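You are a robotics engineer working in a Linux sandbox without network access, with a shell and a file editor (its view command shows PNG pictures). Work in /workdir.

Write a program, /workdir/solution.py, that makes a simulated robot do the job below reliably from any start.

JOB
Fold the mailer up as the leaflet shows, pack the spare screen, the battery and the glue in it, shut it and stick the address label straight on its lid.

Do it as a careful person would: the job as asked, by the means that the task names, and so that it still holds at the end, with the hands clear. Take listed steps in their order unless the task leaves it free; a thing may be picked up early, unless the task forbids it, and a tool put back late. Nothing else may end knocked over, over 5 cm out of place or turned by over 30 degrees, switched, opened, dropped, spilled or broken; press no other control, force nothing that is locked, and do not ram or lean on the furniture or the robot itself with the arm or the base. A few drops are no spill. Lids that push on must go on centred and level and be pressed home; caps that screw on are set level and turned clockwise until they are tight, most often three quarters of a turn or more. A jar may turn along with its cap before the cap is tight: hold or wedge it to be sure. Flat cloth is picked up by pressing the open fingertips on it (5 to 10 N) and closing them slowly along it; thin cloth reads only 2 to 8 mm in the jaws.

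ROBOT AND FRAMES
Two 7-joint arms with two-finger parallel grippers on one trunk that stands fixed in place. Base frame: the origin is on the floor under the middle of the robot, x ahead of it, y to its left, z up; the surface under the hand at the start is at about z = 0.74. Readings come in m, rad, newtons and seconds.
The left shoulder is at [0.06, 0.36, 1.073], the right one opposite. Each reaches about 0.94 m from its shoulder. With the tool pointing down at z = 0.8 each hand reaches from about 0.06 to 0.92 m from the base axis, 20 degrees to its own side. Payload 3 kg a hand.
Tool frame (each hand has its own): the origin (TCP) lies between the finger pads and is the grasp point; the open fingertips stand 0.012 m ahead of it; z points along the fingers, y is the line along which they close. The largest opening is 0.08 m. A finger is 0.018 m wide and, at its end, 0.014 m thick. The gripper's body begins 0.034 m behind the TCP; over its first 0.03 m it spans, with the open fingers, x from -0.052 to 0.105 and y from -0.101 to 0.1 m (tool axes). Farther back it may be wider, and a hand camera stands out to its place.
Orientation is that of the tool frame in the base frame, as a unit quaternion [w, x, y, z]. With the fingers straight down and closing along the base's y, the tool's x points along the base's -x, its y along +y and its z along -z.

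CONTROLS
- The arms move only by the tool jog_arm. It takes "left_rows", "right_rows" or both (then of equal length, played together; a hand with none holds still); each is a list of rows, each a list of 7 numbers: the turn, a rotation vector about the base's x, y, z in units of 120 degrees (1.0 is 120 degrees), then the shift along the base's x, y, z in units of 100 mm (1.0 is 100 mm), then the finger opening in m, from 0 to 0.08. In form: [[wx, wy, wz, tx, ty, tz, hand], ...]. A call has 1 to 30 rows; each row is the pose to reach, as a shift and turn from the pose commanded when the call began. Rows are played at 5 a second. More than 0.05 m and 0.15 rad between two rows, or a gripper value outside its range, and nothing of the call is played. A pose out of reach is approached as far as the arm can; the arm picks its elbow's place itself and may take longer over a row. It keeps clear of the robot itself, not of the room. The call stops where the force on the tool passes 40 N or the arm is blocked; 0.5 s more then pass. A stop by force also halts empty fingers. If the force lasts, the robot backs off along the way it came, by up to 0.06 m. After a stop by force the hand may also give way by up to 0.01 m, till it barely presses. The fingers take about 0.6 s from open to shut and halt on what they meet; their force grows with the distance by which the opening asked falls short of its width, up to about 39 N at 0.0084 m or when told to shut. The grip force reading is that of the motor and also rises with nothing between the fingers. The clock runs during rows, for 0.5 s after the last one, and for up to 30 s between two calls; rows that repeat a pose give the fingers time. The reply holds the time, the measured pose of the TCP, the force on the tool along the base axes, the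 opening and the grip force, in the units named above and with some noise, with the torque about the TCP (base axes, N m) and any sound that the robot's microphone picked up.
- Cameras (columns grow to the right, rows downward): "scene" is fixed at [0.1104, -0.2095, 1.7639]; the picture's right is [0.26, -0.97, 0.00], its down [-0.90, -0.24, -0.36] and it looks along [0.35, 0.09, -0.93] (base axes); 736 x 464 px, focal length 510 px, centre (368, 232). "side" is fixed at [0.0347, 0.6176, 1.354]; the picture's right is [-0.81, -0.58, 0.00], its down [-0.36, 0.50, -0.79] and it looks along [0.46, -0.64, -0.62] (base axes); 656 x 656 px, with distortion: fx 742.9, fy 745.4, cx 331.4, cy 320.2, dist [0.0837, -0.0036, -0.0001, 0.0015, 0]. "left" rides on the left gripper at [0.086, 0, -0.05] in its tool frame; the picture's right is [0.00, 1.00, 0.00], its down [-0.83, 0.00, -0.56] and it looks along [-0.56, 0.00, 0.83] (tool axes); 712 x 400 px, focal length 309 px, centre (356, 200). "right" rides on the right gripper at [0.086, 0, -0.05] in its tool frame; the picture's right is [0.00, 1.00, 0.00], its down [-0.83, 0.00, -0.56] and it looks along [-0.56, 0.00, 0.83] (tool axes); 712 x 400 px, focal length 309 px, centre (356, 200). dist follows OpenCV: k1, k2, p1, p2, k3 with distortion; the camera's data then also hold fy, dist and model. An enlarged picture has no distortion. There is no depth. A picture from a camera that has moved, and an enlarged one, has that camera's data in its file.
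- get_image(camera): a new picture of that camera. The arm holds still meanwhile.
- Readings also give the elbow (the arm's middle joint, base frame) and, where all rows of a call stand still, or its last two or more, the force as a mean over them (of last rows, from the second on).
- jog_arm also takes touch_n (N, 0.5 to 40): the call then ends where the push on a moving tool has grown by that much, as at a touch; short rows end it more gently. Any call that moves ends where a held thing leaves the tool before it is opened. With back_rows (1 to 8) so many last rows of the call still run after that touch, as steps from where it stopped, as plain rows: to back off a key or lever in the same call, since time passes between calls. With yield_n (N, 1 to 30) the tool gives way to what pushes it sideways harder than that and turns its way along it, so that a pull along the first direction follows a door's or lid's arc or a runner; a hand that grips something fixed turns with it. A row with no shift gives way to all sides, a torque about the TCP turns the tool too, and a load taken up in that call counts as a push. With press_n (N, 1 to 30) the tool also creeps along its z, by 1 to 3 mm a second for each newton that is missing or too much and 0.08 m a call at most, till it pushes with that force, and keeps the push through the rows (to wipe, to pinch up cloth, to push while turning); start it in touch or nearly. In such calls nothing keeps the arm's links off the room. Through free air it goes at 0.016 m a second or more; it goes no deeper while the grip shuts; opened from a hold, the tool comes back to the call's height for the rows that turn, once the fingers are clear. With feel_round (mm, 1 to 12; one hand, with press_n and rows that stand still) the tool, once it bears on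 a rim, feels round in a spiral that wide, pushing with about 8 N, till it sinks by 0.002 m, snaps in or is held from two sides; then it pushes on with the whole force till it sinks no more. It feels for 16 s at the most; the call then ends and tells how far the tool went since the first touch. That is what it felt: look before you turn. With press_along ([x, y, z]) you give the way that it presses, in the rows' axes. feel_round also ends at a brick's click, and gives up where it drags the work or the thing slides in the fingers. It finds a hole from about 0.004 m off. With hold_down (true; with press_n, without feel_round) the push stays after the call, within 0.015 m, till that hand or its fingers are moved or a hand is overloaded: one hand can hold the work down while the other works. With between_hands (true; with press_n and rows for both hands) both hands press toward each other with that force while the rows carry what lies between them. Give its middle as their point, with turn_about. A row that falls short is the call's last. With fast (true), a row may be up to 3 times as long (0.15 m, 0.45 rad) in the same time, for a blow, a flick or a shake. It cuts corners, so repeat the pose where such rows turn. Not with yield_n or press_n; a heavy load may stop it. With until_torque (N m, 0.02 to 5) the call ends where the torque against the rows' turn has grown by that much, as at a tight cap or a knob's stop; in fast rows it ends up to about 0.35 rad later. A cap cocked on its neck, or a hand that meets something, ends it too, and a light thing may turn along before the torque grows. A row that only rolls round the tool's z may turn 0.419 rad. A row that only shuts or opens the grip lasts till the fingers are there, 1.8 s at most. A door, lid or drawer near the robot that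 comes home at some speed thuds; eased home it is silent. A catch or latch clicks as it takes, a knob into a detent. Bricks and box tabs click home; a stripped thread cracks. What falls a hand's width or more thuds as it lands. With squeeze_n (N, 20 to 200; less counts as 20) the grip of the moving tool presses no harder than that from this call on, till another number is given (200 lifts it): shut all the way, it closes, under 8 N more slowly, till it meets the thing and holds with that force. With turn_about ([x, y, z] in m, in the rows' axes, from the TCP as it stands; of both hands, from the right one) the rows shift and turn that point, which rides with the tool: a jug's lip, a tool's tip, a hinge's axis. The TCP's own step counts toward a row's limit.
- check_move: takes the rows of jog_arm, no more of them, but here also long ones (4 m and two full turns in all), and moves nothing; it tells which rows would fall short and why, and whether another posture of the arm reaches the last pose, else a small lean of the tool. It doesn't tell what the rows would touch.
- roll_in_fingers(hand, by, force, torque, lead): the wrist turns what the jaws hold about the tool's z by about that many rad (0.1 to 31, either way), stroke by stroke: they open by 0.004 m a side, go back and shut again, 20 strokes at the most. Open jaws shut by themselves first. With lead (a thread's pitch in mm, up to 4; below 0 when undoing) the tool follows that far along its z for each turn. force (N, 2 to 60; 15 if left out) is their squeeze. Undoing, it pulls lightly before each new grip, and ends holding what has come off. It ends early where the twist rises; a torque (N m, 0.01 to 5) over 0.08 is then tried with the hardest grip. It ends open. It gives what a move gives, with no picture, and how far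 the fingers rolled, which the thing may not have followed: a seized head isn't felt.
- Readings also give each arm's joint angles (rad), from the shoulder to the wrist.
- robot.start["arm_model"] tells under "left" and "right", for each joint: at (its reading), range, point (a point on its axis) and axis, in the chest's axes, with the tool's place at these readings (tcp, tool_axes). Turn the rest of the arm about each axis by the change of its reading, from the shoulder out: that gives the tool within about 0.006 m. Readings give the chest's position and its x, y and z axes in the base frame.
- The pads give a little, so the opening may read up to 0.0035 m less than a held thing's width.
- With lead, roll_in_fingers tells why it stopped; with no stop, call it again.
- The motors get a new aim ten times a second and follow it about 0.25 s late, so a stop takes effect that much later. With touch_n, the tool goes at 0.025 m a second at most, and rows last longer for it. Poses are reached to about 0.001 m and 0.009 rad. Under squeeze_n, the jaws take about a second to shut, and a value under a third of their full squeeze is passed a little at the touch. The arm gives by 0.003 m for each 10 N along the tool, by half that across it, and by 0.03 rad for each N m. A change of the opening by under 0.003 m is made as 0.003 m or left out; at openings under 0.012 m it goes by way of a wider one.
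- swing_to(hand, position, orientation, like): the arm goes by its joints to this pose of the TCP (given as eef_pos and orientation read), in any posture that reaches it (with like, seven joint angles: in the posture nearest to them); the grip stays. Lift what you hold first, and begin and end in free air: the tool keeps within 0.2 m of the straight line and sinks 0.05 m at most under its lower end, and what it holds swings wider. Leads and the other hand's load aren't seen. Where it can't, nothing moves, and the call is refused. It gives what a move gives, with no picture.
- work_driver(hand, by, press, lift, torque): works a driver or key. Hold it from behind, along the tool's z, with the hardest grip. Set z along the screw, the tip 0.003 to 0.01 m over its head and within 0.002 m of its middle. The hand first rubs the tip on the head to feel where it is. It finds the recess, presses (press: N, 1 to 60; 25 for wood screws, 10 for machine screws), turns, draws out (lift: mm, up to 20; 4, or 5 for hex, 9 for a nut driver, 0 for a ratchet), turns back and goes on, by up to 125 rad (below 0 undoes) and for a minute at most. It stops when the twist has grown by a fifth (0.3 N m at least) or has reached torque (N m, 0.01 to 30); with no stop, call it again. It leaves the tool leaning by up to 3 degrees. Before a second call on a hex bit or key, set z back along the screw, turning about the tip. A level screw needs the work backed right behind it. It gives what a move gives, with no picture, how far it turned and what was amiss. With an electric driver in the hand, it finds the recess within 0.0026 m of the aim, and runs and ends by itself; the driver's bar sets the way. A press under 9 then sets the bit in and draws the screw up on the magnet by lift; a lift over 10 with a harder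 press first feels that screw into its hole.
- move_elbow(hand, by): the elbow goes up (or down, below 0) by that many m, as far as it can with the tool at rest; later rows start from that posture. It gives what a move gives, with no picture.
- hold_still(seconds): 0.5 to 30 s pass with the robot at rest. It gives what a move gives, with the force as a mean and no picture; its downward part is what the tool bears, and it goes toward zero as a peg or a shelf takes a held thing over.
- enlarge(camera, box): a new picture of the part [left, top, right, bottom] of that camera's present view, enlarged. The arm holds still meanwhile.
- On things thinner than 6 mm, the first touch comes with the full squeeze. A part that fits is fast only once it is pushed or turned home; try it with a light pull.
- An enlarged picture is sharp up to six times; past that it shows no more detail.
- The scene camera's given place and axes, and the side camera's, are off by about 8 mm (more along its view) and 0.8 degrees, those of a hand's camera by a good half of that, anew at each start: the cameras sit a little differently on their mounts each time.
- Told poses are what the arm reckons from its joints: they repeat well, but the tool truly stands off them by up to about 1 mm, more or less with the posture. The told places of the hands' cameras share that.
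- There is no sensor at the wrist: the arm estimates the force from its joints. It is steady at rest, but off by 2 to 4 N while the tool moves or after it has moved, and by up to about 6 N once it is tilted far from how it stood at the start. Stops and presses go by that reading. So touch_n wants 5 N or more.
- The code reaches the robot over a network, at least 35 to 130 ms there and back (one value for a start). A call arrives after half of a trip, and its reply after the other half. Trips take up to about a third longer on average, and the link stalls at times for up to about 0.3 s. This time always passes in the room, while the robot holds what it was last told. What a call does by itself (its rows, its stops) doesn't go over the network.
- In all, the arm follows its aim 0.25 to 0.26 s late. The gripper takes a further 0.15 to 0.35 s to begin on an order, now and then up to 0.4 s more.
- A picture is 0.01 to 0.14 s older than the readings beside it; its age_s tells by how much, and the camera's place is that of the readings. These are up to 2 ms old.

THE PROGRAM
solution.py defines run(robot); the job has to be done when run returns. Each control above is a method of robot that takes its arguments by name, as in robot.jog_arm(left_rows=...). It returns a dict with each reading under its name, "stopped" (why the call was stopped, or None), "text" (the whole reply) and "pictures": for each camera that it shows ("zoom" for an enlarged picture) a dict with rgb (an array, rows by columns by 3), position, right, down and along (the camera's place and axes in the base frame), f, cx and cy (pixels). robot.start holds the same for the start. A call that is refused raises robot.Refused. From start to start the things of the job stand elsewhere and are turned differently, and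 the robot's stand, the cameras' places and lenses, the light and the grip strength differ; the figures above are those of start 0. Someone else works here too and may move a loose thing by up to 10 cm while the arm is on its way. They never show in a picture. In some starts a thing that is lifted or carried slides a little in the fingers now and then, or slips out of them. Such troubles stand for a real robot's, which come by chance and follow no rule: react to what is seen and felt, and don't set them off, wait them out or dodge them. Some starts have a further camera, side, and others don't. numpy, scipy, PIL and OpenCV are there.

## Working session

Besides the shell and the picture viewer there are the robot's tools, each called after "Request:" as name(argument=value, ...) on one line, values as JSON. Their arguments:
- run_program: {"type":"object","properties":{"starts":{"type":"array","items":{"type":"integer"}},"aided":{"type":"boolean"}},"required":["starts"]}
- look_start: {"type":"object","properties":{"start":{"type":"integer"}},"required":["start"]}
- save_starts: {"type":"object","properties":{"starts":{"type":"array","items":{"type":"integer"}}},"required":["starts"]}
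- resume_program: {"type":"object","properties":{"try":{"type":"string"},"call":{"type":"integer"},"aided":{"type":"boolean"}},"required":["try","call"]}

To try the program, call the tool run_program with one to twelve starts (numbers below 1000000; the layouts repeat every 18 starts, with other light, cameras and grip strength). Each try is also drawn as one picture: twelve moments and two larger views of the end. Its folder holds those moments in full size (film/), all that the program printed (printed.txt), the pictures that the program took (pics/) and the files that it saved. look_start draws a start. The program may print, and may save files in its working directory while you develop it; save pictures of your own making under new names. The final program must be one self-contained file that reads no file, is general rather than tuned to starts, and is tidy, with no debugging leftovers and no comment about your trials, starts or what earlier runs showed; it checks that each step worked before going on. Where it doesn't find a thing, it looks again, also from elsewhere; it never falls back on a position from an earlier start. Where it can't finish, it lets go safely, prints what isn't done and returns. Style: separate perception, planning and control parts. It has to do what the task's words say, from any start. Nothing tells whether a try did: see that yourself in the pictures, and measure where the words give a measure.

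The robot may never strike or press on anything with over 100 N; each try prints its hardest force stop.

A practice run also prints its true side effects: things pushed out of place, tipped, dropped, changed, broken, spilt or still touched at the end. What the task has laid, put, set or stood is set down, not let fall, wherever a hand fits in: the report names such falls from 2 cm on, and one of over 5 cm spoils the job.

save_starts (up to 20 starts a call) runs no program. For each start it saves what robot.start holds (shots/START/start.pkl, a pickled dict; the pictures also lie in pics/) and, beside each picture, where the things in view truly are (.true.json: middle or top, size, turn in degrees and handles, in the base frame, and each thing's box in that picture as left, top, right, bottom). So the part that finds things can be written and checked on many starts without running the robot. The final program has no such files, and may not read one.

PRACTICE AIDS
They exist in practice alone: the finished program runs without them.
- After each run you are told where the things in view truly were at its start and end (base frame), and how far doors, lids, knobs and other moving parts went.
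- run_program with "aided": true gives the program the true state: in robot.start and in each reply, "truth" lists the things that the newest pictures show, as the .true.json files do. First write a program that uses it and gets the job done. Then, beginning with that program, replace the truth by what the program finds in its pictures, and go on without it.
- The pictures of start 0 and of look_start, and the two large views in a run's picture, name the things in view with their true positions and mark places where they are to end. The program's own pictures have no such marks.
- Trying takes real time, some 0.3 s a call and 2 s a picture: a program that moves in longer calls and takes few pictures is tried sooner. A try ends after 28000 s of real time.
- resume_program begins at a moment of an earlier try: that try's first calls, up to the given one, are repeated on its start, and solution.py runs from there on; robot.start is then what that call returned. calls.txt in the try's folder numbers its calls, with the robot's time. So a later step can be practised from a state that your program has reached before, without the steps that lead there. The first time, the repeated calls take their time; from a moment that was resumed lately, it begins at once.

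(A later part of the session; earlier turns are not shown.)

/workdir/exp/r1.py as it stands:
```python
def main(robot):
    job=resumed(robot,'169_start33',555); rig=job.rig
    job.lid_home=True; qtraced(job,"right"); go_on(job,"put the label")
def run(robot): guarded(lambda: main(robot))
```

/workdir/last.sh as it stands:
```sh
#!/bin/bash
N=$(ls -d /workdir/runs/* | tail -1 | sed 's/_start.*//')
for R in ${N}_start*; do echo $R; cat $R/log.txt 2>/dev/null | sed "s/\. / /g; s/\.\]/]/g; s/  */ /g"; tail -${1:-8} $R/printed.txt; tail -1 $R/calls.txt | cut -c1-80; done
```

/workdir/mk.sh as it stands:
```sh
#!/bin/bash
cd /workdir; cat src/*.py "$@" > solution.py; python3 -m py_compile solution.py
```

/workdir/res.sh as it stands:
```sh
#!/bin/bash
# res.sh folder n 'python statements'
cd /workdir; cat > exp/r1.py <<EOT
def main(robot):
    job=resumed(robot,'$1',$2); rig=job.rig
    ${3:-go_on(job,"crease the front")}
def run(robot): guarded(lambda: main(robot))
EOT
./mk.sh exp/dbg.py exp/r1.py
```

```bash
cd /workdir && cat src/f_job.py
```

```text
# ======================================================================================================
# Control: the job
# ======================================================================================================

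CREASE_TIME = 15
HOVER = 150
TRIES = 4

# place is where the mailer has to be for the step; done judges by the last look; needs are steps that every try rests on.
Step = namedtuple('Step', 'name place done action needs', defaults=[()])


class Job:
    def __init__(self, robot):
        self.rig = Rig(robot)
        self.cameras = {hand: Camera() for hand in HANDS}
        self.mailer = self.label = self.table = self.crosswise = self.square = None
        self.items, self.views, self.unsure, self.busy = {}, [], [], []
        self.lid_home = self.label_pressed = False

    # ---- Looking

    def view(self, hand):
        return View(self.rig.picture(hand), self.cameras[hand], self.rig.measured(hand))

    def travel(self, **poses):
        """Brings the hands straight up, then to the poses."""
        rig = self.rig
        rig.move(**{hand: [rig.aim[hand].moved(EZ * max(0, min(pose.tip[2], 260) - rig.aim[hand].tip[2])), pose]
                    for hand, pose in poses.items()})

    def go_home(self, *hands):
        """The arms' postures drift as they work, so every step begins from the same one."""
        rig = self.rig
        with contextlib.suppress(Trouble):
            self.travel(**{hand: rig.aim[hand].moved(EZ * max(0, 280 - rig.aim[hand].tip[2])).opened(80) for hand in hands})
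        astray = [hand for hand in hands if not rig.swing(hand, home_pose(hand), HOME_POSTURE)]
        for hand in astray[::-1] + astray:
            rig.push(hand, home_pose(hand))
            rig.swing(hand, home_pose(hand), HOME_POSTURE)

    def look_from(self, poses):
        self.travel(**poses)
        return [self.view(hand) for hand in poses]

    def look(self):
        """Finds the mailer again, with the angles of the creases that have been worked since the last look."""
        self.go_home(*HANDS)
        for shift in ((0, 0, 0), (-50, 0, 60), (50, 0, 60)):
            self.views = []
            for ahead in (-110, 110):
                poses = {hand: look_pose(hand, self.mailer, ahead * SIGN[hand]).moved(vec(*shift)) for hand in HANDS}
                self.views += self.look_from(poses)
            mailer = (track(self.mailer, self.views, self.unsure)
                      or track(self.mailer, self.views, surprises(self.mailer) + self.unsure))
            if mailer is not None:
                self.mailer, self.unsure = mailer, []
                self.travel(**{hand: home_pose(hand) for hand in HANDS})
                return
        raise Trouble('the mailer is not to be seen')

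    def expect(self, name, angle, low, high):
        """Notes how a crease should stand after the step at hand, and the span in which it is to be looked for."""
        self.expect_one_of([{name: angle}] + [{name: other} for other in range(low, high + 1, 5)])

    def expect_one_of(self, options):
        self.mailer = self.mailer.but(options[0])
        self.unsure.append(options)

    def survey(self):
        """Finds everything, and learns from the blank how the cameras sit on the hands."""
        views = []
        for shift in (0, 80, -60):
            views += self.look_from({hand: survey_pose(hand, shift) for hand in HANDS})
            blank = find_blank(views)
            if blank is None:
                continue
            views += self.look_from({hand: look_pose(hand, blank) for hand in HANDS})
            self.mailer, share = refine(blank, views, dict(x=20, y=20, yaw=5), cameras=list(self.cameras.values()))
            self.items = {name: find_item(name, views) for name in ITEM_SIZES}
            self.label = find_label(views)
            if share > 0.6 and None not in (self.label, *self.items.values()):
                self.table = Table(views, [self.mailer, *self.items.values()], Thing(FEEDER, self.label))
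                self.crosswise, self.square = work_places(self.table)
                return
        raise Trouble('not all of the things are to be seen')

    # ---- Making room

    def make_room(self):
        """Sets aside the items that lie where the blank or the hands will go."""
        self.busy = [self.crosswise, self.square]
        for start, place in ((self.mailer, self.crosswise), (self.mailer.but(self.crosswise), self.square)):
            shape = start if place is self.crosswise else Thing(area((-230, 230, -70, 110)), start)
            self.busy += map(shape.at, plan_route(shape, place, self.table))
        chart = self.table.distance_from(self.busy)
        for _ in range(8):
            in_the_way = [name for name, item in self.items.items() if self.table.read(chart, item.outline()) < 12]
            if not in_the_way:
                return
            self.attempt(self.set_aside, max(in_the_way, key=lambda name: (bool(self.grasp(name, [0])), self.items[name]['y'])))
        raise Trouble('the items could not be moved out of the way')

    def set_aside(self, name):
        """Parks an item, or else the neighbour that leaves no room for the fingers beside it."""
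        if not self.grasp(name, ANY_OFFSET):
            origin = self.items[name].frame.origin
            name = sorted(self.items, key=lambda other: norm(self.items[other].frame.origin - origin))[1]
        place = plan_parking(self.items[name], STOWAGE[name].offset, self.others(name), self.busy, self.table)
        with self.holding(name, ANY_OFFSET) as grasp:
            self.set_down(name, place, plan_grasp(place, [grasp.offset], self.others(name), self.table, [grasp.pitch]) or grasp)
        self.locate(name)

    # ---- Handling the items

    def others(self, name):
        return [item for other, item in self.items.items() if other != name]

    def grasp(self, name, offsets):
        return plan_grasp(self.items[name], offsets, self.others(name), self.table)

    def locate(self, name):
        """Finds an item again, near where it was or else anywhere. Returns how far it has moved."""
        item = self.items[name]
        seen = find_item(name, [self.view('left')], item.frame.origin)
        for shift in (0, 80, -60):
            if seen is None:
                seen = find_item(name, self.look_from({hand: survey_pose(hand, shift) for hand in HANDS}))
        if seen is None:
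            raise Trouble(f'the {name} is not to be seen')
        self.items[name] = seen.but({'yaw': item['yaw'] + wrap(seen['yaw'] - item['yaw'], 180)})
        return offset_from(self.items[name], item)

    def holds(self, name):
        return -6 < self.rig.measured('left').opening - ITEM_SIZES[name][1] < 3

    def take(self, name, offsets):
        """Comes down on an item in stages, looking at each, for someone may move it meanwhile."""
        rig, opening = self.rig, min(80, ITEM_SIZES[name][1] + 24)
        for _ in range(4):
            grasp = self.grasp(name, offsets)
            if grasp is None:
                break
            self.go_home('left')
            self.travel(left=grasp.pose(self.items[name], HOVER, 80))
            if self.locate(name) > 30:
                continue
            rig.go('left', grasp.pose(self.items[name], 70, 80))
            if self.locate(name) > 15:
                continue
            rig.go('left', grasp.pose(self.items[name], 22, opening))
            if rig.feel('left', grasp.pose(self.items[name], 0, opening)) < 3:
                rig.set_jaws('left', 0, squeeze_n=20)
                if self.holds(name):
                    return grasp
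                rig.set_jaws('left', opening)
            self.go_home(*HANDS)
            views = self.look_from({hand: survey_pose(hand) for hand in HANDS})
            self.items = {other: find_item(other, views) or item for other, item in self.items.items()}
        raise Trouble(f'the {name} could not be picked up')

    @contextlib.contextmanager
    def holding(self, name, offsets):
        """Picks an item up. If something goes wrong while it is still in the hand, it is put back."""
        grasp = self.take(name, offsets)
        place = self.items[name]
        try:
            self.carry(name, grasp.pose(place, 28, 0))
            yield grasp
        except Trouble:
            if self.holds(name) and self.rig.aim['left'].opening < ITEM_SIZES[name][1]:
                height = max(115, self.rig.aim['left'].tip[2])
                self.carry(name, *[pose.moved(EZ * (height - pose.tip[2])).opened(0)
                                   for pose in (self.rig.aim['left'], grasp.pose(place, 0, 0))])
                self.set_down(name, place, grasp)
            raise

    def carry(self, name, *poses):
        try:
            self.rig.go('left', *poses, carrying=True)
            if not self.holds(name):
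                raise Trouble(f'the {name} has slipped')
        finally:
            self.items[name] = self.items[name].but(dict(zip('xy', self.rig.aim['left'].tip)))

    def set_down(self, name, place, grasp):
        self.carry(name, grasp.pose(place, 28, 0))
        self.rig.feel('left', grasp.pose(place, 0.5, 0), carrying=True)
        self.items[name] = place
        self.let_go(ITEM_SIZES[name][1] + 12)
        self.rig.go('left', grasp.pose(place, HOVER, 80))

    def let_go(self, opening):
        self.rig.set_jaws('left', opening)
        self.rig.wait(0.5)
        self.rig.go('left', self.rig.aim['left'].moved(30 * EZ))

    # ---- Moving the mailer

    def bring_to(self, place):
        """Leaves the mailer where it is if that is near enough; else brings it well within that."""
        for tolerance in [25] + [12] * 6 + [25] * 5:
            if offset_from(self.mailer, place) < tolerance:
                return
            self.attempt(self.carry_by_tuck if self.mailer['back'] > 50 else self.carry_by_corners, place)
            self.look()
        raise Trouble('the mailer could not be brought to its place')

    def carry_by_corners(self, place):
        grip, route = (plan_corner_grip(plan_route(self.mailer, place, self.table), self.table)
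                       or plan_shove(self.mailer, place, self.table))

        def move(frame, *levels, **options):
            self.rig.move(**{hand: [corner_pose(frame, *grip[hand], z, gap) for z, gap in levels] for hand in grip}, **options)

        move(route[0], (120, 8), (12, 8))
        move(route[0], (4, 7), (1.8, 5), (1.8, 0.7), step=3)
        for frame in route[1:]:
            move(frame, (1.8, 0.7), step=16, touch_n=14)
            self.mailer = self.mailer.at(frame)
        move(route[-1], (2, 4), (20, 6), (100, 6))

    def carry_by_tuck(self, place):
        route = plan_route(self.mailer, place, self.table)
        rig, plans = self.rig, [Side(self.mailer.at(frame), 'right') for frame in route]
        self.travel(left=home_pose('left').moved(150 * EY))
        rig.go('right', plans[0].tuck_grip(60, 80), plans[0].tuck_grip(60))
        rig.go('right', plans[0].tuck_grip(0), squeeze_n=200)
        rig.go('right', *[plan.tuck_grip(0) for plan in plans], step=16)
        self.mailer = self.mailer.at(route[-1])
        rig.go('right', plans[-1].tuck_grip(60))
        rig.go('right', plans[-1].tuck_grip(60, 80))

    # ---- Front and back walls

    def crease_front(self):
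        """Lifts the front wall off the table by friction, pushing on its edge against the other hand."""
        rig, plan = self.rig, EndWalls(self.mailer)
        rig.move(left=[plan.back_stop(270, 130), plan.back_stop(270, 5)],
                 right=[plan.front(-125, 130, 20), plan.front(-121, 8)])
        rig.move(left=[plan.back_stop(270, 0.3), plan.back_stop(265, 0.3)], right=[plan.front(-117.5, 0.7)], step=1.5)
        rig.go('right', plan.front(-102.5, 0.7), step=3)
        self.expect('front', 15, 0, 60)
        rig.go('right', *[plan.front_lift(angle, 10.5 - angle / 25) for angle in range(2, 49, 2)])
        rig.go('right', *[plan.front_lift(*at) for at in ((45, 2), (33, -3), (20, -6))], plan.front(-125, 20, 10), step=20)
        rig.move(left=[plan.back_stop(275, 40)], right=[plan.front(-128, 60, 10)])

    def crease_tuck(self):
        rig, plan = self.rig, EndWalls(self.mailer)
        rig.move(left=[plan.back(285, 130, 15), plan.back(275, 8)],
                 right=[plan.front_stop(-125, 130), plan.front_stop(-116, 6)])
        rig.go('right', plan.front_stop(-111, 4))
        rig.go('left', plan.back(270, 0.5), plan.back(264, 0), plan.back(253, -3), step=3)
        self.expect('tuck', 15, 0, 60)
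        self.expect('front', self.mailer['front'], 0, 60)
        rig.go('left', *[plan.tuck_lift(angle, 14.5 - angle / 9) for angle in range(2, 45, 2)])
        rig.go('left', *[plan.tuck_lift(*at) for at in ((42, 2), (33, -3), (20, -6))], plan.back(280, 20, 10), step=20)
        rig.move(left=[plan.back(280, 60, 10)], right=[plan.front_stop(-125, 40)])

    def press_wall_down(self, hand, wall, pose_at):
        """Card springs back by two fifths, so a wall that is to stand upright is pressed nearly flat."""
        self.expect(wall, 90, 0, 90)
        self.expect_one_of([{f'{side} {wall} ear': -angle for side in HANDS} for angle in (20, 40, 0)])
        for angle, seconds in ((148, 3), (155, CREASE_TIME)):
            self.rig.go(hand, pose_at(angle), step=2)
            self.rig.wait(seconds)

    def fold_back(self):
        """Swings the back wall over with the lid as the lever, then slides down the lid to press on the wall."""
        rig, plan = self.rig, EndWalls(self.mailer)
        start = self.mailer['back'] - 2
        outside = plan.frame.shift(plan.back_fold(start), 0, 15, 0)
        rig.move(left=[outside.moved(100 * EZ), outside.moved(12 * EZ)], right=[plan.hold(150), plan.hold(8)])
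        rig.move(left=[outside], right=[plan.hold(-5)], step=3)
        self.expect('lid', 3, -10, 20)
        rig.go('left', *map(plan.back_fold, np.linspace(start, 118, 22)))
        rig.go('left', *[plan.back_press(128, radius) for radius in (150, 100, 55)], step=15)
        self.press_wall_down('left', 'back', plan.back_press)
        rig.go('left', *[plan.back_press(*at) for at in ((145,), (120,), (118, 100), (116, 150))],
               *map(plan.back_fold, (110, 95, 80)), step=20)
        rig.move(left=[plan.frame.shift(plan.back_fold(80), 0, 60, 40)], right=[plan.hold(60)])

    def fold_front(self):
        rig, plan = self.rig, EndWalls(self.mailer)
        start = min(self.mailer['front'], 85) - 3
        outside = plan.frame.shift(plan.front_fold(start), 0, -12, 0)
        rig.move(left=[plan.hold(260), plan.hold(8)], right=[outside.moved(100 * EZ), outside.moved(12 * EZ)])
        rig.move(left=[plan.hold(-5)], right=[outside], step=3)
        rig.go('right', *map(plan.front_fold, np.linspace(start, 135, 22)))
        self.press_wall_down('right', 'front', plan.front_fold)
        rig.go('right', *map(plan.front_fold, range(155, 70, -10)))
        rig.move(left=[plan.hold(60)], right=[rig.aim['right'].moved(60 * EZ)])
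< truncated lines 295-402 >
...range(3):
            rig.push(hand, plan.pinch(max(12, rig.measured(hand).tip[2] - 10), 9), step=2.5)

    def press_lining_home(self, hand):
        """Rolls the lining down, pinches the doubled wall and presses on its rim with the palm, till the tab clicks in."""
        rig, plan = self.rig, Side(self.mailer, hand)
        way, clicks = [plan.claw(*at) for at in (plan.WALL_UP[-1], *plan.LINING_DOWN)] + [plan.pinch(40, 24)], rig.clicks
        rig.go(hand, *way, step=8)
        rig.push(hand, plan.pinch(31, 6), plan.pinch(28, 6), step=8)
        rig.push(hand, plan.pinch(28, 9))
        for _ in range(8):
            self.press_rim(hand)
            if rig.clicks > clicks:
                break
            rig.push(hand, plan.pinch(25, 9))
            rig.push(hand, plan.pinch(25, 4))
        self.press_rim(hand)
        rig.push(hand, plan.pinch(rig.aim[hand].tip[2], 24))
        rig.push(hand, plan.pinch(25, 24))
        rig.go(hand, *way[::-1], step=8)

    def locked(self, hand):
        return min(self.mailer[f'{hand} {panel}'] for panel in ('wall', 'rim', 'lining')) > 78

    def lock_sides(self):
        """One hand after the other rolls its lining down, while the other hand backs the mailer up."""
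        rig = self.rig
        plans = {hand: Side(self.mailer, hand) for hand in HANDS}
        loose = [hand for hand in ('right', 'left') if not self.locked(hand)]
        for hand in set(HANDS) - set(loose):
            rig.go(hand, *[plans[hand].claw(*at) for at in (*Side.BACKING_OFF[::-1], Side.BACKING)])
        self.raise_sides(loose)
        self.expect('front', 90, 75, 90)
        self.expect_back_wall()
        try:
            for hand in loose:
                rig.go(OTHER[hand], plans[OTHER[hand]].claw(*Side.BACKING), step=12)
                self.press_lining_home(hand)
        finally:
            self.both(lambda plan: [plan.claw(*at) for at in (plan.BACKING, *plan.BACKING_OFF)], step=16)

    # ---- Lid

    def hold_wall(self, hand):
        """Straddles a side wall and rests the palm on its rim."""
        plan = Side(self.mailer, hand)
        self.rig.go(hand, plan.shift(plan.pinch(200, 24), 60, -20, 0), plan.pinch(110, 24), plan.pinch(30, 24))
        self.rig.go(hand, plan.pinch(16.5, 18), plan.pinch(16.5, 9), step=4)

    def release_wall(self, hand):
        plan = Side(self.mailer, hand)
        self.rig.go(hand, plan.pinch(16.5, 24), plan.pinch(30, 24), plan.pinch(120, 24))

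    def fold_tuck(self):
        """Bends the lid back out of the way, and the tuck flap forward against it."""
        rig, plan = self.rig, Side(self.mailer, 'left')
        lid, tuck = self.mailer['lid'], self.mailer['tuck']

        def grip(angle, opening, lift=0):
            return plan.tuck_grip(opening, lift, 38, back=90, lid=angle, tuck=max(tuck, -angle))

        self.hold_wall('right')
        rig.go('left', grip(lid, 60, 70), grip(lid, 60))
        rig.go('left', grip(lid, 0), squeeze_n=200)
        self.expect_one_of([{'lid': -angle, 'tuck': max(angle - 3, tuck)} for angle in (64, *range(0, 81, 5))])
        rig.go('left', *[grip(angle, 0) for angle in np.linspace(lid, -105, 25)])
        rig.wait(CREASE_TIME)
        rig.go('left', *[grip(angle, 0) for angle in range(-100, -64, 5)])
        rig.go('left', grip(-65, 60))
        rig.go('left', grip(-65, 60, 70))
        self.release_wall('right')

    def fold_wing(self, hand):
        rig, plan = self.rig, Side(self.mailer, hand)
        self.hold_wall(OTHER[hand])
        under = plan.wing_push(-15)
        rig.go(hand, plan.shift(under, 50, -10, 100), plan.shift(under, 40, 0, 0), under)
        self.expect(hand + ' wing', 90, 0, 110)
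        self.expect('lid', self.mailer['lid'], -70, 0)
        rig.go(hand, *map(plan.wing_push, np.linspace(0, 150, 20)))
        rig.wait(CREASE_TIME)
        rig.go(hand, *map(plan.wing_push, range(140, 59, -10)), plan.shift(plan.wing_push(60), 60, 0, 60))
        self.release_wall(OTHER[hand])

    def swing_lid_over(self, start, tuck):
        """Keeps the tuck flap turned in on the way, till it is down behind the front wall."""
        rig, frame = self.rig, self.mailer.frame
        behind = lid_swing(frame, start, tuck, 20)
        rig.go('left', frame.shift(behind, -150, 0, 80), frame.shift(behind, 0, 0, 50), behind)
        lids, tucks = (-63, -45, -20, 0, 25, 45, 53, 60), (61, 80, 90, 95, 105, 115, 118, 115)
        rig.go('left', *[lid_swing(frame, lid, np.interp(lid, lids, tucks)) for lid in np.linspace(start, 60, 36)[1:]], step=12)
        rig.go('left', *[over_box(frame, -5, y, z, 50) for y, z in ((-15, 85), (-18, 76), (-20, 70), (-20, 67))], step=6)
        rig.wait(CREASE_TIME)
        rig.go('left', over_box(frame, -5, -22, 80, 50), over_box(frame, -5, -22, 125, 50), step=10)

    def shut_lid(self):
        rig, frame, right = self.rig, self.mailer.frame, Side(self.mailer, 'right')
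        rig.go('right', right.rim_hold(-70), right.rim_hold(-10))
        rig.go('right', right.rim_hold(6), step=3)
        before = self.mailer
        self.expect_one_of([{'lid': lid, 'tuck': 178 - lid if lid > 62 else 70} for lid in (*range(90, 62, -4), *range(-60, 61, 10))])
        if before['lid'] < 62:
            self.swing_lid_over(min(before['lid'], 50), before['tuck'])
        rig.go('left', over_box(frame, -5, -26, 125, 0))
        rig.go('left', over_box(frame, -5, -26, 95, 0), over_box(frame, -5, -26, 70, 0), step=5)
        rig.go('left', over_box(frame, -5, -26, 62.5, 0), step=2)
        self.lid_home = rig.measured('left').tip[2] < LID_TOP + 3
        rig.wait(CREASE_TIME)
        rig.move(left=[over_box(frame, -5, -26, 120, 0)], right=[right.rim_hold(-70)])

    # ---- Packing

    def pack(self, name):
        frame, offset = self.mailer.frame, STOWAGE[name].offset
        if not self.grasp(name, [offset]):
            self.set_aside(name)
        with self.holding(name, [offset]):
            self.carry(name, over_box(frame, -260, 0, 50, 0), over_box(frame, -230, 0, 115, 0),
                       over_box(frame, -offset, 0, 115, 0), stow_pose(frame, name, 0, 45))
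            if self.rig.feel('left', stow_pose(frame, name, 0), carrying=True) > 16:
                raise Trouble(f'the {name} does not go into the mailer')
            self.let_go(ITEM_SIZES[name][1] + 3)
        self.rig.go('left', over_box(frame, -offset, 0, 135, 80), over_box(frame, -220, 0, 135, 80))

    def packed(self, name):
        inside = Thing(block(*ITEM_SIZES[name]), dict(z=STOWAGE[name].floor)).at(self.mailer.frame)
        return filling(inside, self.views, ITEM_COLOURS[name]) > 0.3

    # ---- Label

    def locate_label(self):
        for shift in (0, 80, -60):
            views = self.look_from({hand: survey_pose(hand, shift) for hand in HANDS})
            label = find_label(views)
            if label is not None:
                over = WORLD.pose(label.frame.origin + 90 * OUTWARD['right'] + 230 * EZ, EZ, OUTWARD['right'], 80)
                self.label = find_label(views + self.look_from({'right': over})) or label
                return
        raise Trouble('the label is not to be seen on its feeder')

    def lean_over(self, pose):
        """Swings the right hand by way of its home to high over a pose in which it points away from the robot."""
        above = kept_from_shoulder('right', pose.moved((240 - pose.tip[2]) * EZ), 335)
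        self.rig.swing('right', home_pose('right'), HOME_POSTURE)
        self.rig.swing('right', above, leaning_posture(pose))
        self.rig.go('right', above)

    def peel_label(self):
        """Bends the free end up, pinches it and peels the label off its feeder. Returns the hand's swivel."""
        self.locate_label()
        self.go_home(*HANDS)
        rig, feeder = self.rig, self.label.frame
        swivel = plan_swivel(feeder, self.mailer.frame)
        pinch, peel = ([label_grip(feeder, swivel, *at) for at in way] for way in (LABEL_PINCH, LABEL_PEEL))
        self.lean_over(pinch[0])
        rig.go('right', pinch[0].moved(-35 * pinch[0].axes[:, 2]), pinch[0])
        for pose in pinch[1:]:
            rig.go('right', pose, pose, squeeze_n=200)
        rig.go('right', *peel, step=5)
        rig.push('right', kept_from_shoulder('right', peel[-1].moved(90 * EZ), 335))
        return swivel

    def watch_lid(self):
        """The label may drag the mailer along, so the left hand keeps an eye on both."""
        views = [self.view('left')]
        self.mailer = refine(self.mailer, views, dict(x=15, y=15, yaw=4), reaches=(14, 8, 4, 3))[0]
        return views

    def lay_label(self, swivel):
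        """Lays the label's far end on the lid, and again if it lies askew. Returns the frame that was right for that."""
        rig, frame, landing = self.rig, self.mailer.frame, self.mailer.frame
        self.lean_over(label_grip(frame, swivel, *LABEL_LAYING[-1]))
        rig.go('left', Side(self.mailer, 'left').label_watch())
        for last in (False, False, False, True):
            self.watch_lid()
            frame = corrected(frame, self.mailer.frame, landing)
            way = [label_grip(frame, swivel, *at) for at in LABEL_LAYING]
            rig.push('right', kept_from_shoulder('right', way[0], 320))
            rig.push('right', *way[1:], step=4)
            views = self.watch_lid()
            end = find_laid_label(LABEL_END, self.mailer.frame, LID_TOP + 1, views)
            if end is None:
                raise Trouble('the label is not in the hand')
            if last or offset_from(end, self.mailer) < 4:
                return frame
            rig.push('right', *way[-2:0:-1], step=6)
            landing = end.frame

    def stick_label(self):
        """The left hand presses the label's far end on while the right one lets go."""
        swivel = self.peel_label()
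        frame = self.lay_label(swivel)
        rig, left = self.rig, Side(self.mailer, 'left')
        rig.go('left', left.shift(left.label_pin(130), 60, 50, 0), left.shift(left.label_pin(90), 0, 15, 0), left.label_pin(76))
        rig.push('left', left.label_pin(62), step=3)
        rig.go('right', *[label_grip(frame, swivel, -22.5, 93, 8)] * 3)
        rig.go('right', label_grip(frame, swivel, -50, 93, 8), step=3)
        rig.go('right', frame.shift(label_grip(frame, swivel, -50, 110, 8), 130, 0, 0))
        rig.go('left', left.label_pin(76), left.shift(left.label_pin(110), 0, 10, 0))

    def press_label(self):
        rig, left = self.rig, Side(self.mailer, 'left')
        for y in (28, 0, -28):
            rig.go('left', left.label_press(0, y, 100))
            for x in (15, -15):
                rig.push('left', *[left.label_press(x, y, z) for z in (78, 68, 65, 62.5, 62.5, 62.5, 68, 78)])
        self.label_pressed = True

    def labelled(self):
        label = find_laid_label(LABEL, self.mailer.frame, LID_TOP, self.views)
        if label is not None and offset_from(label, self.mailer) > 12:
            raise Trouble('the label has stuck askew')
        return label is not None

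    # ---- The whole

    def withdraw(self):
        """Lets go, and draws the hands back along their fingers and up."""
        for hand in HANDS:
            with contextlib.suppress(Trouble):
                here = self.rig.aim[hand]
                here = here.opened(min(80, here.opening + 16))
                back = here.moved(-45 * here.axes[:, 2])
                self.rig.go(hand, here, here, back, back.moved(max(0, 160 - back.tip[2]) * EZ), step=15)

    def attempt(self, action, *details):
        try:
            action(*details)
        except Trouble as trouble:
            print('Drawing back, as', trouble)
            self.withdraw()

    def folded(self, least, *names):
        return lambda: all(self.mailer[name] > least for name in names)

    def steps(self):
        """The job, in the order of the leaflet."""
        crosswise, square = self.crosswise, self.square
        steps = [Step('crease the front wall', crosswise, self.folded(9, 'front'), self.crease_front),
                 Step('crease the tuck flap', crosswise, self.folded(9, 'tuck'), self.crease_tuck),
                 Step('stand the back wall up', crosswise, self.folded(75, 'back'), self.fold_back),
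                 Step('stand the front wall up', crosswise, self.folded(75, 'front'), self.fold_front)]
        for hand, (wall, fold) in itertools.product(HANDS, (('back', self.fold_back_ear), ('front', self.fold_front_ear))):
            ear = f'{hand} {wall} ear'
            steps.append(Step(f'turn the {ear} in', square, self.folded(60, ear), partial(fold, hand)))
        readying = [Step('set the front wall upright', square, self.folded(86, 'front'), self.straighten_front),
                    Step('set the back wall upright', square, self.back_upright, self.straighten_back),
                    Step('crease the inner walls', square, self.linings_clear, self.crease_linings)]
        tuck = Step('fold the tuck flap', square, lambda: self.mailer['tuck'] > 45 and self.mailer['lid'] < -52, self.fold_tuck)
        steps += [Step('lock the side walls', square, lambda: all(map(self.locked, HANDS)), self.lock_sides, readying), tuck]
        steps += [Step(f'fold the {hand} wing', square, self.folded(75, hand + ' wing'), partial(self.fold_wing, hand), [tuck])
                  for hand in HANDS]
        steps += [Step(f'pack the {name}', square, partial(self.packed, name), partial(self.pack, name), [tuck])
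                  for name in STOWAGE]
        return steps + [Step('shut the lid', square, lambda: self.lid_home and self.mailer['lid'] > 82, self.shut_lid),
                        Step('put the label on the lid', None, self.labelled, self.stick_label),
                        Step('press the label on', None, lambda: self.label_pressed, self.press_label)]

    def achieve(self, step):
        """Repeats a step till a look shows that it has worked."""
        for _ in range(TRIES):
            if step.done():
                return
            for need in step.needs:
                self.achieve(need)
            if step.place is not None:
                self.bring_to(step.place)
            self.attempt(step.action)
            self.look()
        if not step.done():
            raise Trouble(f'{TRIES} tries to {step.name} have failed')

    def run(self):
        """Returns the names of the steps that are not done."""
        pending = None
        try:
            self.survey()
            pending = self.steps()
            self.make_room()
            self.look()
            while pending:
                self.achieve(pending[0])
                pending.pop(0)
        except Trouble as trouble:
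            print('Giving up, as', trouble)
            self.withdraw()
        return ['the whole job'] if pending is None else [step.name for step in pending]


def run(robot):
    undone = Job(robot).run()
    print('Not done: ' + ', '.join(undone) if undone else 'The mailer is folded, packed, shut and labelled.')
```

```bash
cd /workdir && sed -n 290,405p src/f_job.py
```

```text
        rig.move(left=[plan.hold(-5)], right=[outside], step=3)
        rig.go('right', *map(plan.front_fold, np.linspace(start, 135, 22)))
        self.press_wall_down('right', 'front', plan.front_fold)
        rig.go('right', *map(plan.front_fold, range(155, 70, -10)))
        rig.move(left=[plan.hold(60)], right=[rig.aim['right'].moved(60 * EZ)])

    # ---- Ears

    def hold_down(self, hand):
        plan = Side(self.mailer, hand)
        self.rig.go(hand, plan.hold_flat(110), plan.hold_flat(8))
        self.rig.go(hand, plan.hold_flat(-4), step=3)

    def fold_front_ear(self, hand):
        rig, plan = self.rig, Side(self.mailer, hand)
        self.hold_down(OTHER[hand])
        start = min(self.mailer[hand + ' front ear'], 20) - 20
        rig.go(hand, plan.shift(plan.front_ear(start), 0, -20, 90), plan.front_ear(start))
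        self.expect(hand + ' front ear', 87, -40, 95)
        self.expect('front', 80, 70, 90)
        rig.go(hand, *map(plan.front_ear, np.linspace(start, 152, 20)), step=12)
        rig.wait(CREASE_TIME)
        rig.go(hand, *map(plan.front_ear, range(135, 59, -15)), plan.shift(plan.front_ear(60), 40, 0, 40), step=20)

    def fold_back_ear(self, hand):
        """The wing leaves little room, so the ear is first bent half way and then swept in from the front."""
        rig, plan = self.rig, Side(self.mailer, hand)
        self.hold_down(OTHER[hand])
        start = min(self.mailer[hand + ' back ear'], 10) - 10
        behind = plan.back_ear(start)
        rig.go(hand, plan.shift(behind, 70, 0, 130), plan.shift(behind, 55, 0, 45), plan.shift(behind, 30, 3, 3), behind)
        self.expect(hand + ' back ear', 86, -40, 95)
        self.expect(hand + ' front ear', -29, -40, 95)
        self.expect('back', 80, 70, 90)
        rig.go(hand, *map(plan.back_ear, np.linspace(start, 64, 12)), step=12)
        rig.wait(12)
        sweep = [plan.back_ear_sweep(*point) for point in plan.BACK_EAR_SWEEP]
        rig.go(hand, *map(plan.back_ear, (50, 35, 20)), plan.shift(plan.back_ear(20), 40, 0, 20), step=20)
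        rig.go(hand, plan.back_ear_sweep(175, 45, 45), sweep[0])
        rig.go(hand, *sweep[1:], step=12)
        rig.wait(CREASE_TIME)
        rig.go(hand, *sweep[-2:1:-1], plan.back_ear_sweep(150, 20, 60), plan.back_ear_sweep(190, 10, 120), step=20)

    def straighten_front(self):
        """A crease has some play, and folding the ears leaves the wall at the low end of it."""
        rig, plan = self.rig, EndWalls(self.mailer)
        outside = plan.front_fold(self.mailer['front'] - 15)
        self.hold_down('left')
        rig.go('right', outside.moved(100 * EZ), outside)
        self.expect('front', 89, 70, 95)
        rig.go('right', plan.front_fold(85), plan.front_fold(95), plan.front_fold(95), plan.front_fold(85), outside, step=4)

    def straighten_back(self):
        """Nudges the tuck flap with the pad of one finger or the other."""
        rig, plan, start = self.rig, Side(self.mailer, 'left'), self.mailer['back']
        self.hold_down('right')
        rig.go('left', plan.tuck_grip(40, 70, 38), plan.tuck_grip(40, 0, 38))
        self.expect_back_wall()
        there = plan.tuck_grip(40, 0, 38, back=89)
        rig.go('left', plan.shift(there, 0, -18.5 * np.sign(89 - start), 0), step=3)
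        rig.wait(1)
        rig.go('left', there, plan.tuck_grip(40, 70, 38, back=89), step=12)

    def expect_back_wall(self):
        self.expect_one_of([{'back': back, 'lid': lid} for back in (89, *range(55, 96, 5)) for lid in (3, -4, 10)])

    def back_upright(self):
        """Leaning out, it would bring its ears in the way of the rims; leaning in, the wings in the way of the linings."""
        return self.mailer['back'] > 86 and self.mailer.frame.local(self.mailer.spot('lid', 0, 138, CARD))[1] > 44.5

    # ---- Side walls

    def both(self, poses, **options):
        """Moves both hands alike, each on its own side."""
        self.rig.move(**{hand: poses(Side(self.mailer, hand)) for hand in HANDS}, **options)

    def crease_linings(self):
        """Lifts both linings off the table by friction, between the two hands."""
        self.both(lambda plan: [plan.at_end(240, 120), plan.at_end(238, 8)])
        self.both(lambda plan: [plan.at_end(232, 1.5), plan.at_end(226, 0.6), plan.lining_lift(0, 4)], step=2)
        for hand in HANDS:
            self.expect(hand + ' lining', 27, 0, 50)
            self.expect(hand + ' wall', 0, 0, 15)
        for stage in range(0, 60, 10):
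            self.both(lambda plan: [plan.lining_lift(angle, 4 + angle / 30) for angle in range(stage + 2, stage + 11, 2)])
        self.rig.wait(5)
        self.both(lambda plan: [plan.lining_lift(45, 2), plan.lining_lift(35, -1), plan.lining_lift(20, -5),
                                plan.at_end(245, 30, 10, 22)], step=20)

    def linings_clear(self):
        """Whether a finger can get under the end of either lining."""
        return all(self.mailer.spot(hand + ' lining', 222 * SIGN[hand], 0, 0)[2] > 20 or self.locked(hand) for hand in HANDS)

    def raise_sides(self, hands):
        """Gets under the linings, curls them over and stands the walls up."""
        plans = {hand: Side(self.mailer, hand) for hand in hands}
        approach, lift = {}, {}
        for hand, plan in plans.items():
            flat = self.mailer[hand + ' wall'] < 25
            way = plan.SCOOP_FROM_TABLE if flat else ((190, 75, 42, 0),)
            above = [(245, 130, 19, 0), (245, 50, 19, 0)] if flat else [(205, 130, 25, 0)]
            approach[hand] = [plan.scoop(*at) for at in (*above, way[0])]
            lift[hand] = [plan.scoop(*at) for at in way + plan.SCOOP_OVER] + [plan.claw(*at) for at in plan.WALL_UP]
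        self.rig.move(**approach)
        for hand in hands:
            self.expect_one_of([side_angles(hand, *angles) for angles in SIDE_STATES])
        self.rig.move(**lift, step=12)

    def press_rim(self, hand):
        """Follows the rim down with about 30 N, while the jaws guide the lining loosely."""
        rig, plan = self.rig, Side(self.mailer, hand)
        rig.push(hand, plan.pinch(25, 9))
        for _ in range(3):
            rig.push(hand, plan.pinch(max(12, rig.measured(hand).tip[2] - 10), 9), step=2.5)

    def press_lining_home(self, hand):
```

Request:
resume_program(try="169_start33", call=555, aided=true)

```text
start 33: the program ran to its end; ended at 1309 s after 73 calls; force stops 0; side effects: none; picture: runs/171_start33/film.png
truly, at the start (base frame, m): mailer middle [0.611, 0.008, 0.741], turned 71.0 degrees; spare screen middle [0.547, 0.543, 0.748], turned -43.0 degrees; mailer inside top [0.607, 0.01, 0.743], turned 71.0 degrees; battery middle [0.781, 0.216, 0.748], turned -11.0 degrees; glue middle [0.699, 0.396, 0.749], turned -160.0 degrees; address label middle [0.588, -0.315, 0.815], turned -112.0 degrees; mailer left front ear middle [0.651, -0.118, 0.741], turned to -0.0 degrees (shut 90.0, open 0.0); mailer left outer wall middle [0.571, -0.106, 0.741], turned to -0.0 degrees (shut 90.0, open 0.0); mailer left wall top middle [0.559, -0.14, 0.741], turned to -0.0 degrees (shut 90.0, open 0.0); mailer left inner wall middle [0.547, -0.172, 0.741], turned to -0.0 degrees (shut 90.0, open 0.0); mailer front wall middle [0.687, -0.019, 0.741], turned to 0.0 degrees (shut 90.0, open 0.0); mailer left back ear middle [0.5, -0.065, 0.741], turned to 0.0 degrees (shut 90.0, open 0.0); label feeder middle [0.625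, -0.33, 0.777], turned -112.0 degrees; mailer back wall middle [0.534, 0.036, 0.741], turned to -0.0 degrees (shut 90.0, open 0.0); mailer left lid wing middle [0.426, -0.033, 0.741], turned to 0.0 degrees (shut 90.0, open 0.0); mailer right front ear middle [0.722, 0.082, 0.741], turned to -0.0 degrees (shut 90.0, open 0.0)
truly, at the end (base frame, m): mailer middle [0.506, 0.064, 0.741], turned -91.0 degrees; spare screen middle [0.506, 0.068, 0.751], turned -90.0 degrees; mailer inside top [0.51, 0.064, 0.743], turned -91.0 degrees; battery middle [0.507, 0.066, 0.767], turned -91.0 degrees; glue middle [0.507, 0.063, 0.784], turned -91.0 degrees; address label middle [0.506, 0.065, 0.806], turned -92.0 degrees; mailer left wall top middle [0.507, 0.15, 0.807], turned to 88.5 degrees (shut 90.0, open 0.0); mailer left front ear middle [0.479, 0.15, 0.773], turned to 89.4 degrees (shut 90.0, open 0.0); mailer left lid wing middle [0.509, 0.139, 0.781], turned to 94.8 degrees (shut 90.0, open 0.0); mailer left outer wall middle [0.507, 0.153, 0.774], turned to 89.6 degrees (shut 90.0, open 0.0); mailer left inner wall middle [0.507, 0.146, 0.775], turned to 90.8 degrees (shut 90.0, open 0.0); mailer left back ear middle [0.534, 0.149, 0.772], turned to 89.4 degrees (shut 90.0, open 0.0); mailer lid middle [0.506, 0.064, 0.804], turned to 91.5 degrees (shut 90.0, open 0.0); label feeder middle [0.625, -0.33, 0.777], turned -112.0 degrees; mailer front wall middle [0.457, 0.065, 0.774], turned to 89.2 degrees (shut 90.0, open 0.0); mailer tuck flap middle [0.46, 0.065, 0.773], turned to 88.1 degrees (shut 90.0, open 0.0)
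truly, parts that move: mailer left front ear turns from 90 (shut) to 0 (open) degrees: -0 at the start, -55.5 to 151.3 on the way, 89.4 at the end; mailer left outer wall turns from 90 (shut) to 0 (open) degrees: -0 at the start, -0.2 to 90.5 on the way, 89.6 at the end; mailer left wall top turns from 90 (shut) to 0 (open) degrees: -0 at the start, -0.4 to 91.6 on the way, 88.5 at the end; mailer left inner wall turns from 90 (shut) to 0 (open) degrees: -0 at the start, -0 to 140.7 on the way, 90.8 at the end; mailer front wall turns from 90 (shut) to 0 (open) degrees: 0 at the start, 0 to 148.4 on the way, 89.2 at the end; mailer left back ear turns from 90 (shut) to 0 (open) degrees: 0 at the start, -35.4 to 151.3 on the way, 89.4 at the end; mailer back wall turns from 90 (shut) to 0 (open) degrees: -0 at the start, -0 to 150 on the way, 91.2 at the end; mailer left lid wing turns from 90 (shut) to 0 (open) degrees: 0 at the start, 0 to 159.3 on the way, 94.8 at the end
```

```bash
cd /workdir && ./last.sh 4 | tail -40; ./res.sh 169_start34 621 'go_on(job,"shut the lid")'
```

```text
#580 r[371 64 84]q[ -17 30 27 244 -241 46 -196]
#581 r[371 64 88]q[ -17 29 27 244 -240 45 -198]
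#582 r[371 65 90]q[ -17 29 26 243 -240 45 -198]
#583 r[370 62 87]q[ -16 29 27 244 -240 46 -197]
#584 r[385 101 150]q[ -17 20 20 236 -223 30 -220]
#585 r[385 101 240]q[ -17 -1 15 242 -178 17 -266]
#588 r[ 0 -22 240]q[ -6 20 94 225 -148 64 -270]
#589
#591 r[ -0 -12 145]q[ 6 47 81 220 -180 76 -248]
#592 r[ -0 -23 93]q[ 11 60 77 219 -193 83 -237]
laid [1 2] -1.0
#594
#595
#596 r[ -0 -23 93]q[ 11 60 77 219 -193 83 -237]
#597 r[ -0 -50 93]q[ 13 56 79 224 -191 85 -233]
#598 r[130 -50 110]q[ -11 26 78 253 -211 61 -215]
#599
#600 r[130 -50 280]q[ -2 -34 63 265 -118 20 -296]
#603 r[177 -82 300]q[ 38 -30 22 244 8 100 -103]
#606 r[173 138 300]q[ 28 28 13 175 -4 112 -114]
#609 r[336 -53 330]q[ 19 -46 3 251 2 109 -136]
#609 look 508,65,-91 s0.71 err 1,0,0 F=94(89) LID=83(92) Rfe=95(90) |F15 gap(17, 'blade/hand#589')
laid [-1 1] -1.8
#609 press_label
#610
#611
#612
#613
#614
#615
#616
#617
#618
#619 r[336 -53 330]q[ 19 -46 3 251 2 109 -136]
#622 r[177 -83 300]q[ 37 -30 22 244 8 100 -103]
#625 r[173 137 300]q[ 28 28 14 175 -4 112 -114]
#628 r[335 -52 330]q[ 18 -46 4 251 2 109 -136]
#628 look 507,64,-91 s0.71 err 1,0,0 F=95(89) LID=83(92) Rfe=95(89) |F3
ALL DONE
628 1309.4 s jog_arm
```

Request:
resume_program(try="169_start34", call=621, aided=true)

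```text
start 34: the program ran to its end; ended at 1510 s after 118 calls; force stops 1, the hardest at 42 N; side effects: none; picture: runs/172_start34/film.png
truly, at the start (base frame, m): mailer middle [0.447, -0.078, 0.741], turned -98.0 degrees; spare screen middle [0.583, 0.297, 0.748], turned 4.0 degrees; mailer inside top [0.451, -0.078, 0.743], turned -98.0 degrees; battery middle [0.446, 0.33, 0.748], turned 143.0 degrees; glue middle [0.721, 0.075, 0.749], turned 79.0 degrees; address label middle [0.511, -0.395, 0.815], turned -121.0 degrees; mailer right back ear middle [0.511, -0.194, 0.741], turned to 0.0 degrees (shut 90.0, open 0.0); mailer right outer wall middle [0.43, -0.197, 0.741], turned to -0.0 degrees (shut 90.0, open 0.0); mailer right wall top middle [0.424, -0.233, 0.741], turned to -0.0 degrees (shut 90.0, open 0.0); mailer back wall middle [0.528, -0.089, 0.741], turned to -0.0 degrees (shut 90.0, open 0.0); mailer right lid wing middle [0.592, -0.201, 0.741], turned to 0.0 degrees (shut 90.0, open 0.0); mailer right inner wall middle [0.419, -0.267, 0.741], turned to -0.0 degrees (shut 90.0, open 0.0); mailer lid middle [0.607, -0.101, 0.741], turned to -0.0 degrees (shut 90.0, open 0.0); mailer right front ear middle [0.353, -0.171, 0.741], turned to -0.0 degrees (shut 90.0, open 0.0); mailer front wall middle [0.367, -0.066, 0.741], turned to -0.0 degrees (shut 90.0, open 0.0); mailer tuck flap middle [0.682, -0.112, 0.741], turned to -0.0 degrees (shut 90.0, open 0.0)
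truly, at the end (base frame, m): mailer middle [0.45, 0.023, 0.741], turned -85.0 degrees; spare screen middle [0.452, 0.023, 0.751], turned -86.0 degrees; mailer inside top [0.454, 0.023, 0.743], turned -85.0 degrees; battery middle [0.454, 0.022, 0.767], turned 95.0 degrees; glue middle [0.453, 0.019, 0.784], turned 95.0 degrees; address label middle [0.448, 0.021, 0.806], turned -86.0 degrees; mailer left wall top middle [0.444, 0.108, 0.806], turned to 90.5 degrees (shut 90.0, open 0.0); mailer right wall top middle [0.457, -0.062, 0.806], turned to 91.3 degrees (shut 90.0, open 0.0); mailer left outer wall middle [0.443, 0.111, 0.774], turned to 89.6 degrees (shut 90.0, open 0.0); mailer left lid wing middle [0.446, 0.096, 0.781], turned to 99.3 degrees (shut 90.0, open 0.0); mailer left inner wall middle [0.444, 0.104, 0.775], turned to 88.9 degrees (shut 90.0, open 0.0); mailer left back ear middle [0.47, 0.11, 0.772], turned to 89.4 degrees (shut 90.0, open 0.0); mailer left front ear middle [0.416, 0.105, 0.773], turned to 89.4 degrees (shut 90.0, open 0.0); label feeder middle [0.545, -0.416, 0.777], turned -121.0 degrees; mailer right outer wall middle [0.457, -0.066, 0.774], turned to 89.6 degrees (shut 90.0, open 0.0); mailer right lid wing middle [0.458, -0.052, 0.781], turned to 94.0 degrees (shut 90.0, open 0.0)
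truly, parts that move: mailer right back ear turns from 90 (shut) to 0 (open) degrees: 0 at the start, -34.2 to 152.1 on the way, 89.4 at the end; mailer right outer wall turns from 90 (shut) to 0 (open) degrees: -0 at the start, -0.1 to 90.4 on the way, 89.6 at the end; mailer right wall top turns from 90 (shut) to 0 (open) degrees: -0 at the start, -1.3 to 94.9 on the way, 91.3 at the end; mailer back wall turns from 90 (shut) to 0 (open) degrees: -0 at the start, -0 to 149.7 on the way, 91.2 at the end; mailer right lid wing turns from 90 (shut) to 0 (open) degrees: 0 at the start, 0 to 159.8 on the way, 94 at the end; mailer right inner wall turns from 90 (shut) to 0 (open) degrees: -0 at the start, -0 to 140.4 on the way, 88.1 at the end; mailer lid turns from 90 (shut) to 0 (open) degrees: -0 at the start, -102.4 to 91.5 on the way, 91.5 at the end; mailer right front ear turns from 90 (shut) to 0 (open) degrees: -0 at the start, -49.2 to 157.8 on the way, 89.5 at the end
Drawing back, as a move was cut short: stopped in row 4 (left hand): the force on the tool passed its limit at 42 N
```

```bash
cd /workdir && ./last.sh 4 | tail -40; ./mk.sh exp/dbg.py
```

```text
/workdir/runs/172_start34
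#632 look 458,19,-89 s0.76 err 1,3,1 Rbe=99(89) |F3 in 0.13,0.12,0.77
#632 shut_lid
 #643 STOP stopped in row 4 (left hand): the force on the tool passed its limit at 42 N (the readings are from after the stop); the commanded
#643 withdraw
#655 look 448,24,-85 s0.93 err -0,2,1 LID=82(81) T=96(97) Rbe=99(89) |F27
#655 shut_lid
#672 look 449,28,-85 s0.94 err -0,4,1 LID=89(92) T=88(88) Rbe=99(89) |F14
#672 stick_label
#672 peel_label
laid [2 4] 1.0
laid [-0 -0] -0.5
#720 look 449,27,-85 s0.73 err -0,3,1 Rbe=99(89) |F17 gap(25, 'blade/hand#695')
laid [ 3 -1] 0.0
#720 press_label
#739 look 450,25,-85 s0.73 err 0,2,-0 Rbe=99(89) |F3
ALL DONE
Drawing back, as a move was cut short: stopped in row 4 (left hand): the force on the tool passed its limit at 42 N
739 1510.1 s jog_arm
```

Request:
run_program(starts=[35], aided=true)

```text
start 35: the program ran to its end; ended at 1312 s after 631 calls; force stops 0; side effects: none; picture: runs/173_start35/film.png
truly, at the start (base frame, m): mailer middle [0.612, -0.018, 0.741], turned 143.0 degrees; spare screen middle [0.541, 0.242, 0.748], turned -32.0 degrees; mailer inside top [0.61, -0.022, 0.743], turned 143.0 degrees; battery middle [0.493, 0.343, 0.748], turned -179.0 degrees; glue middle [0.694, 0.16, 0.749], turned 12.0 degrees; address label middle [0.722, -0.404, 0.815], turned -76.0 degrees; mailer tuck flap middle [0.469, -0.208, 0.741], turned to -0.0 degrees (shut 90.0, open 0.0); mailer lid middle [0.515, -0.147, 0.741], turned to -0.0 degrees (shut 90.0, open 0.0); mailer left lid wing middle [0.596, -0.207, 0.741], turned to 0.0 degrees (shut 90.0, open 0.0); mailer right front ear middle [0.576, 0.11, 0.741], turned to -0.0 degrees (shut 90.0, open 0.0); mailer right lid wing middle [0.435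, -0.086, 0.741], turned to 0.0 degrees (shut 90.0, open 0.0); mailer back wall middle [0.563, -0.083, 0.741], turned to -0.0 degrees (shut 90.0, open 0.0); mailer right inner wall middle [0.46, 0.097, 0.741], turned to -0.0 degrees (shut 90.0, open 0.0); mailer right wall top middle [0.487, 0.076, 0.741], turned to -0.0 degrees (shut 90.0, open 0.0); mailer left back ear middle [0.649, -0.146, 0.741], turned to 0.0 degrees (shut 90.0, open 0.0); mailer right outer wall middle [0.516, 0.055, 0.741], turned to -0.0 degrees (shut 90.0, open 0.0)
truly, at the end (base frame, m): mailer middle [0.49, 0.022, 0.741], turned -89.0 degrees; spare screen middle [0.492, 0.023, 0.751], turned -89.0 degrees; mailer inside top [0.494, 0.022, 0.743], turned -89.0 degrees; battery middle [0.491, 0.022, 0.767], turned 91.0 degrees; glue middle [0.492, 0.021, 0.784], turned -89.0 degrees; address label middle [0.491, 0.025, 0.806], turned -89.0 degrees; mailer left wall top middle [0.488, 0.107, 0.807], turned to 88.6 degrees (shut 90.0, open 0.0); mailer right wall top middle [0.491, -0.063, 0.807], turned to 89.5 degrees (shut 90.0, open 0.0); mailer left lid wing middle [0.491, 0.099, 0.781], turned to 89.6 degrees (shut 90.0, open 0.0); mailer left outer wall middle [0.488, 0.111, 0.774], turned to 89.6 degrees (shut 90.0, open 0.0); mailer left front ear middle [0.46, 0.107, 0.773], turned to 89.4 degrees (shut 90.0, open 0.0); mailer left inner wall middle [0.488, 0.104, 0.775], turned to 90.7 degrees (shut 90.0, open 0.0); mailer left back ear middle [0.515, 0.108, 0.772], turned to 89.4 degrees (shut 90.0, open 0.0); mailer right outer wall middle [0.491, -0.066, 0.774], turned to 89.6 degrees (shut 90.0, open 0.0); mailer right front ear middle [0.463, -0.063, 0.773], turned to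 89.4 degrees (shut 90.0, open 0.0); mailer right lid wing middle [0.493, -0.055, 0.781], turned to 89.1 degrees (shut 90.0, open 0.0)
truly, parts that move: mailer tuck flap turns from 90 (shut) to 0 (open) degrees: -0 at the start, -0 to 113.2 on the way, 88.1 at the end; mailer lid turns from 90 (shut) to 0 (open) degrees: -0 at the start, -104.1 to 91.5 on the way, 91.5 at the end; mailer left lid wing turns from 90 (shut) to 0 (open) degrees: 0 at the start, 0 to 151.2 on the way, 89.6 at the end; mailer right front ear turns from 90 (shut) to 0 (open) degrees: -0 at the start, -44.8 to 156.2 on the way, 89.4 at the end; mailer right lid wing turns from 90 (shut) to 0 (open) degrees: 0 at the start, 0 to 148.8 on the way, 89.1 at the end; mailer back wall turns from 90 (shut) to 0 (open) degrees: -0 at the start, -0 to 150.1 on the way, 91.2 at the end; mailer right inner wall turns from 90 (shut) to 0 (open) degrees: -0 at the start, -0 to 140.5 on the way, 89.9 at the end; mailer right wall top turns from 90 (shut) to 0 (open) degrees: -0 at the start, -1.2 to 91.5 on the way, 89.5 at the end
The mailer is folded, packed, shut and labelled.
```

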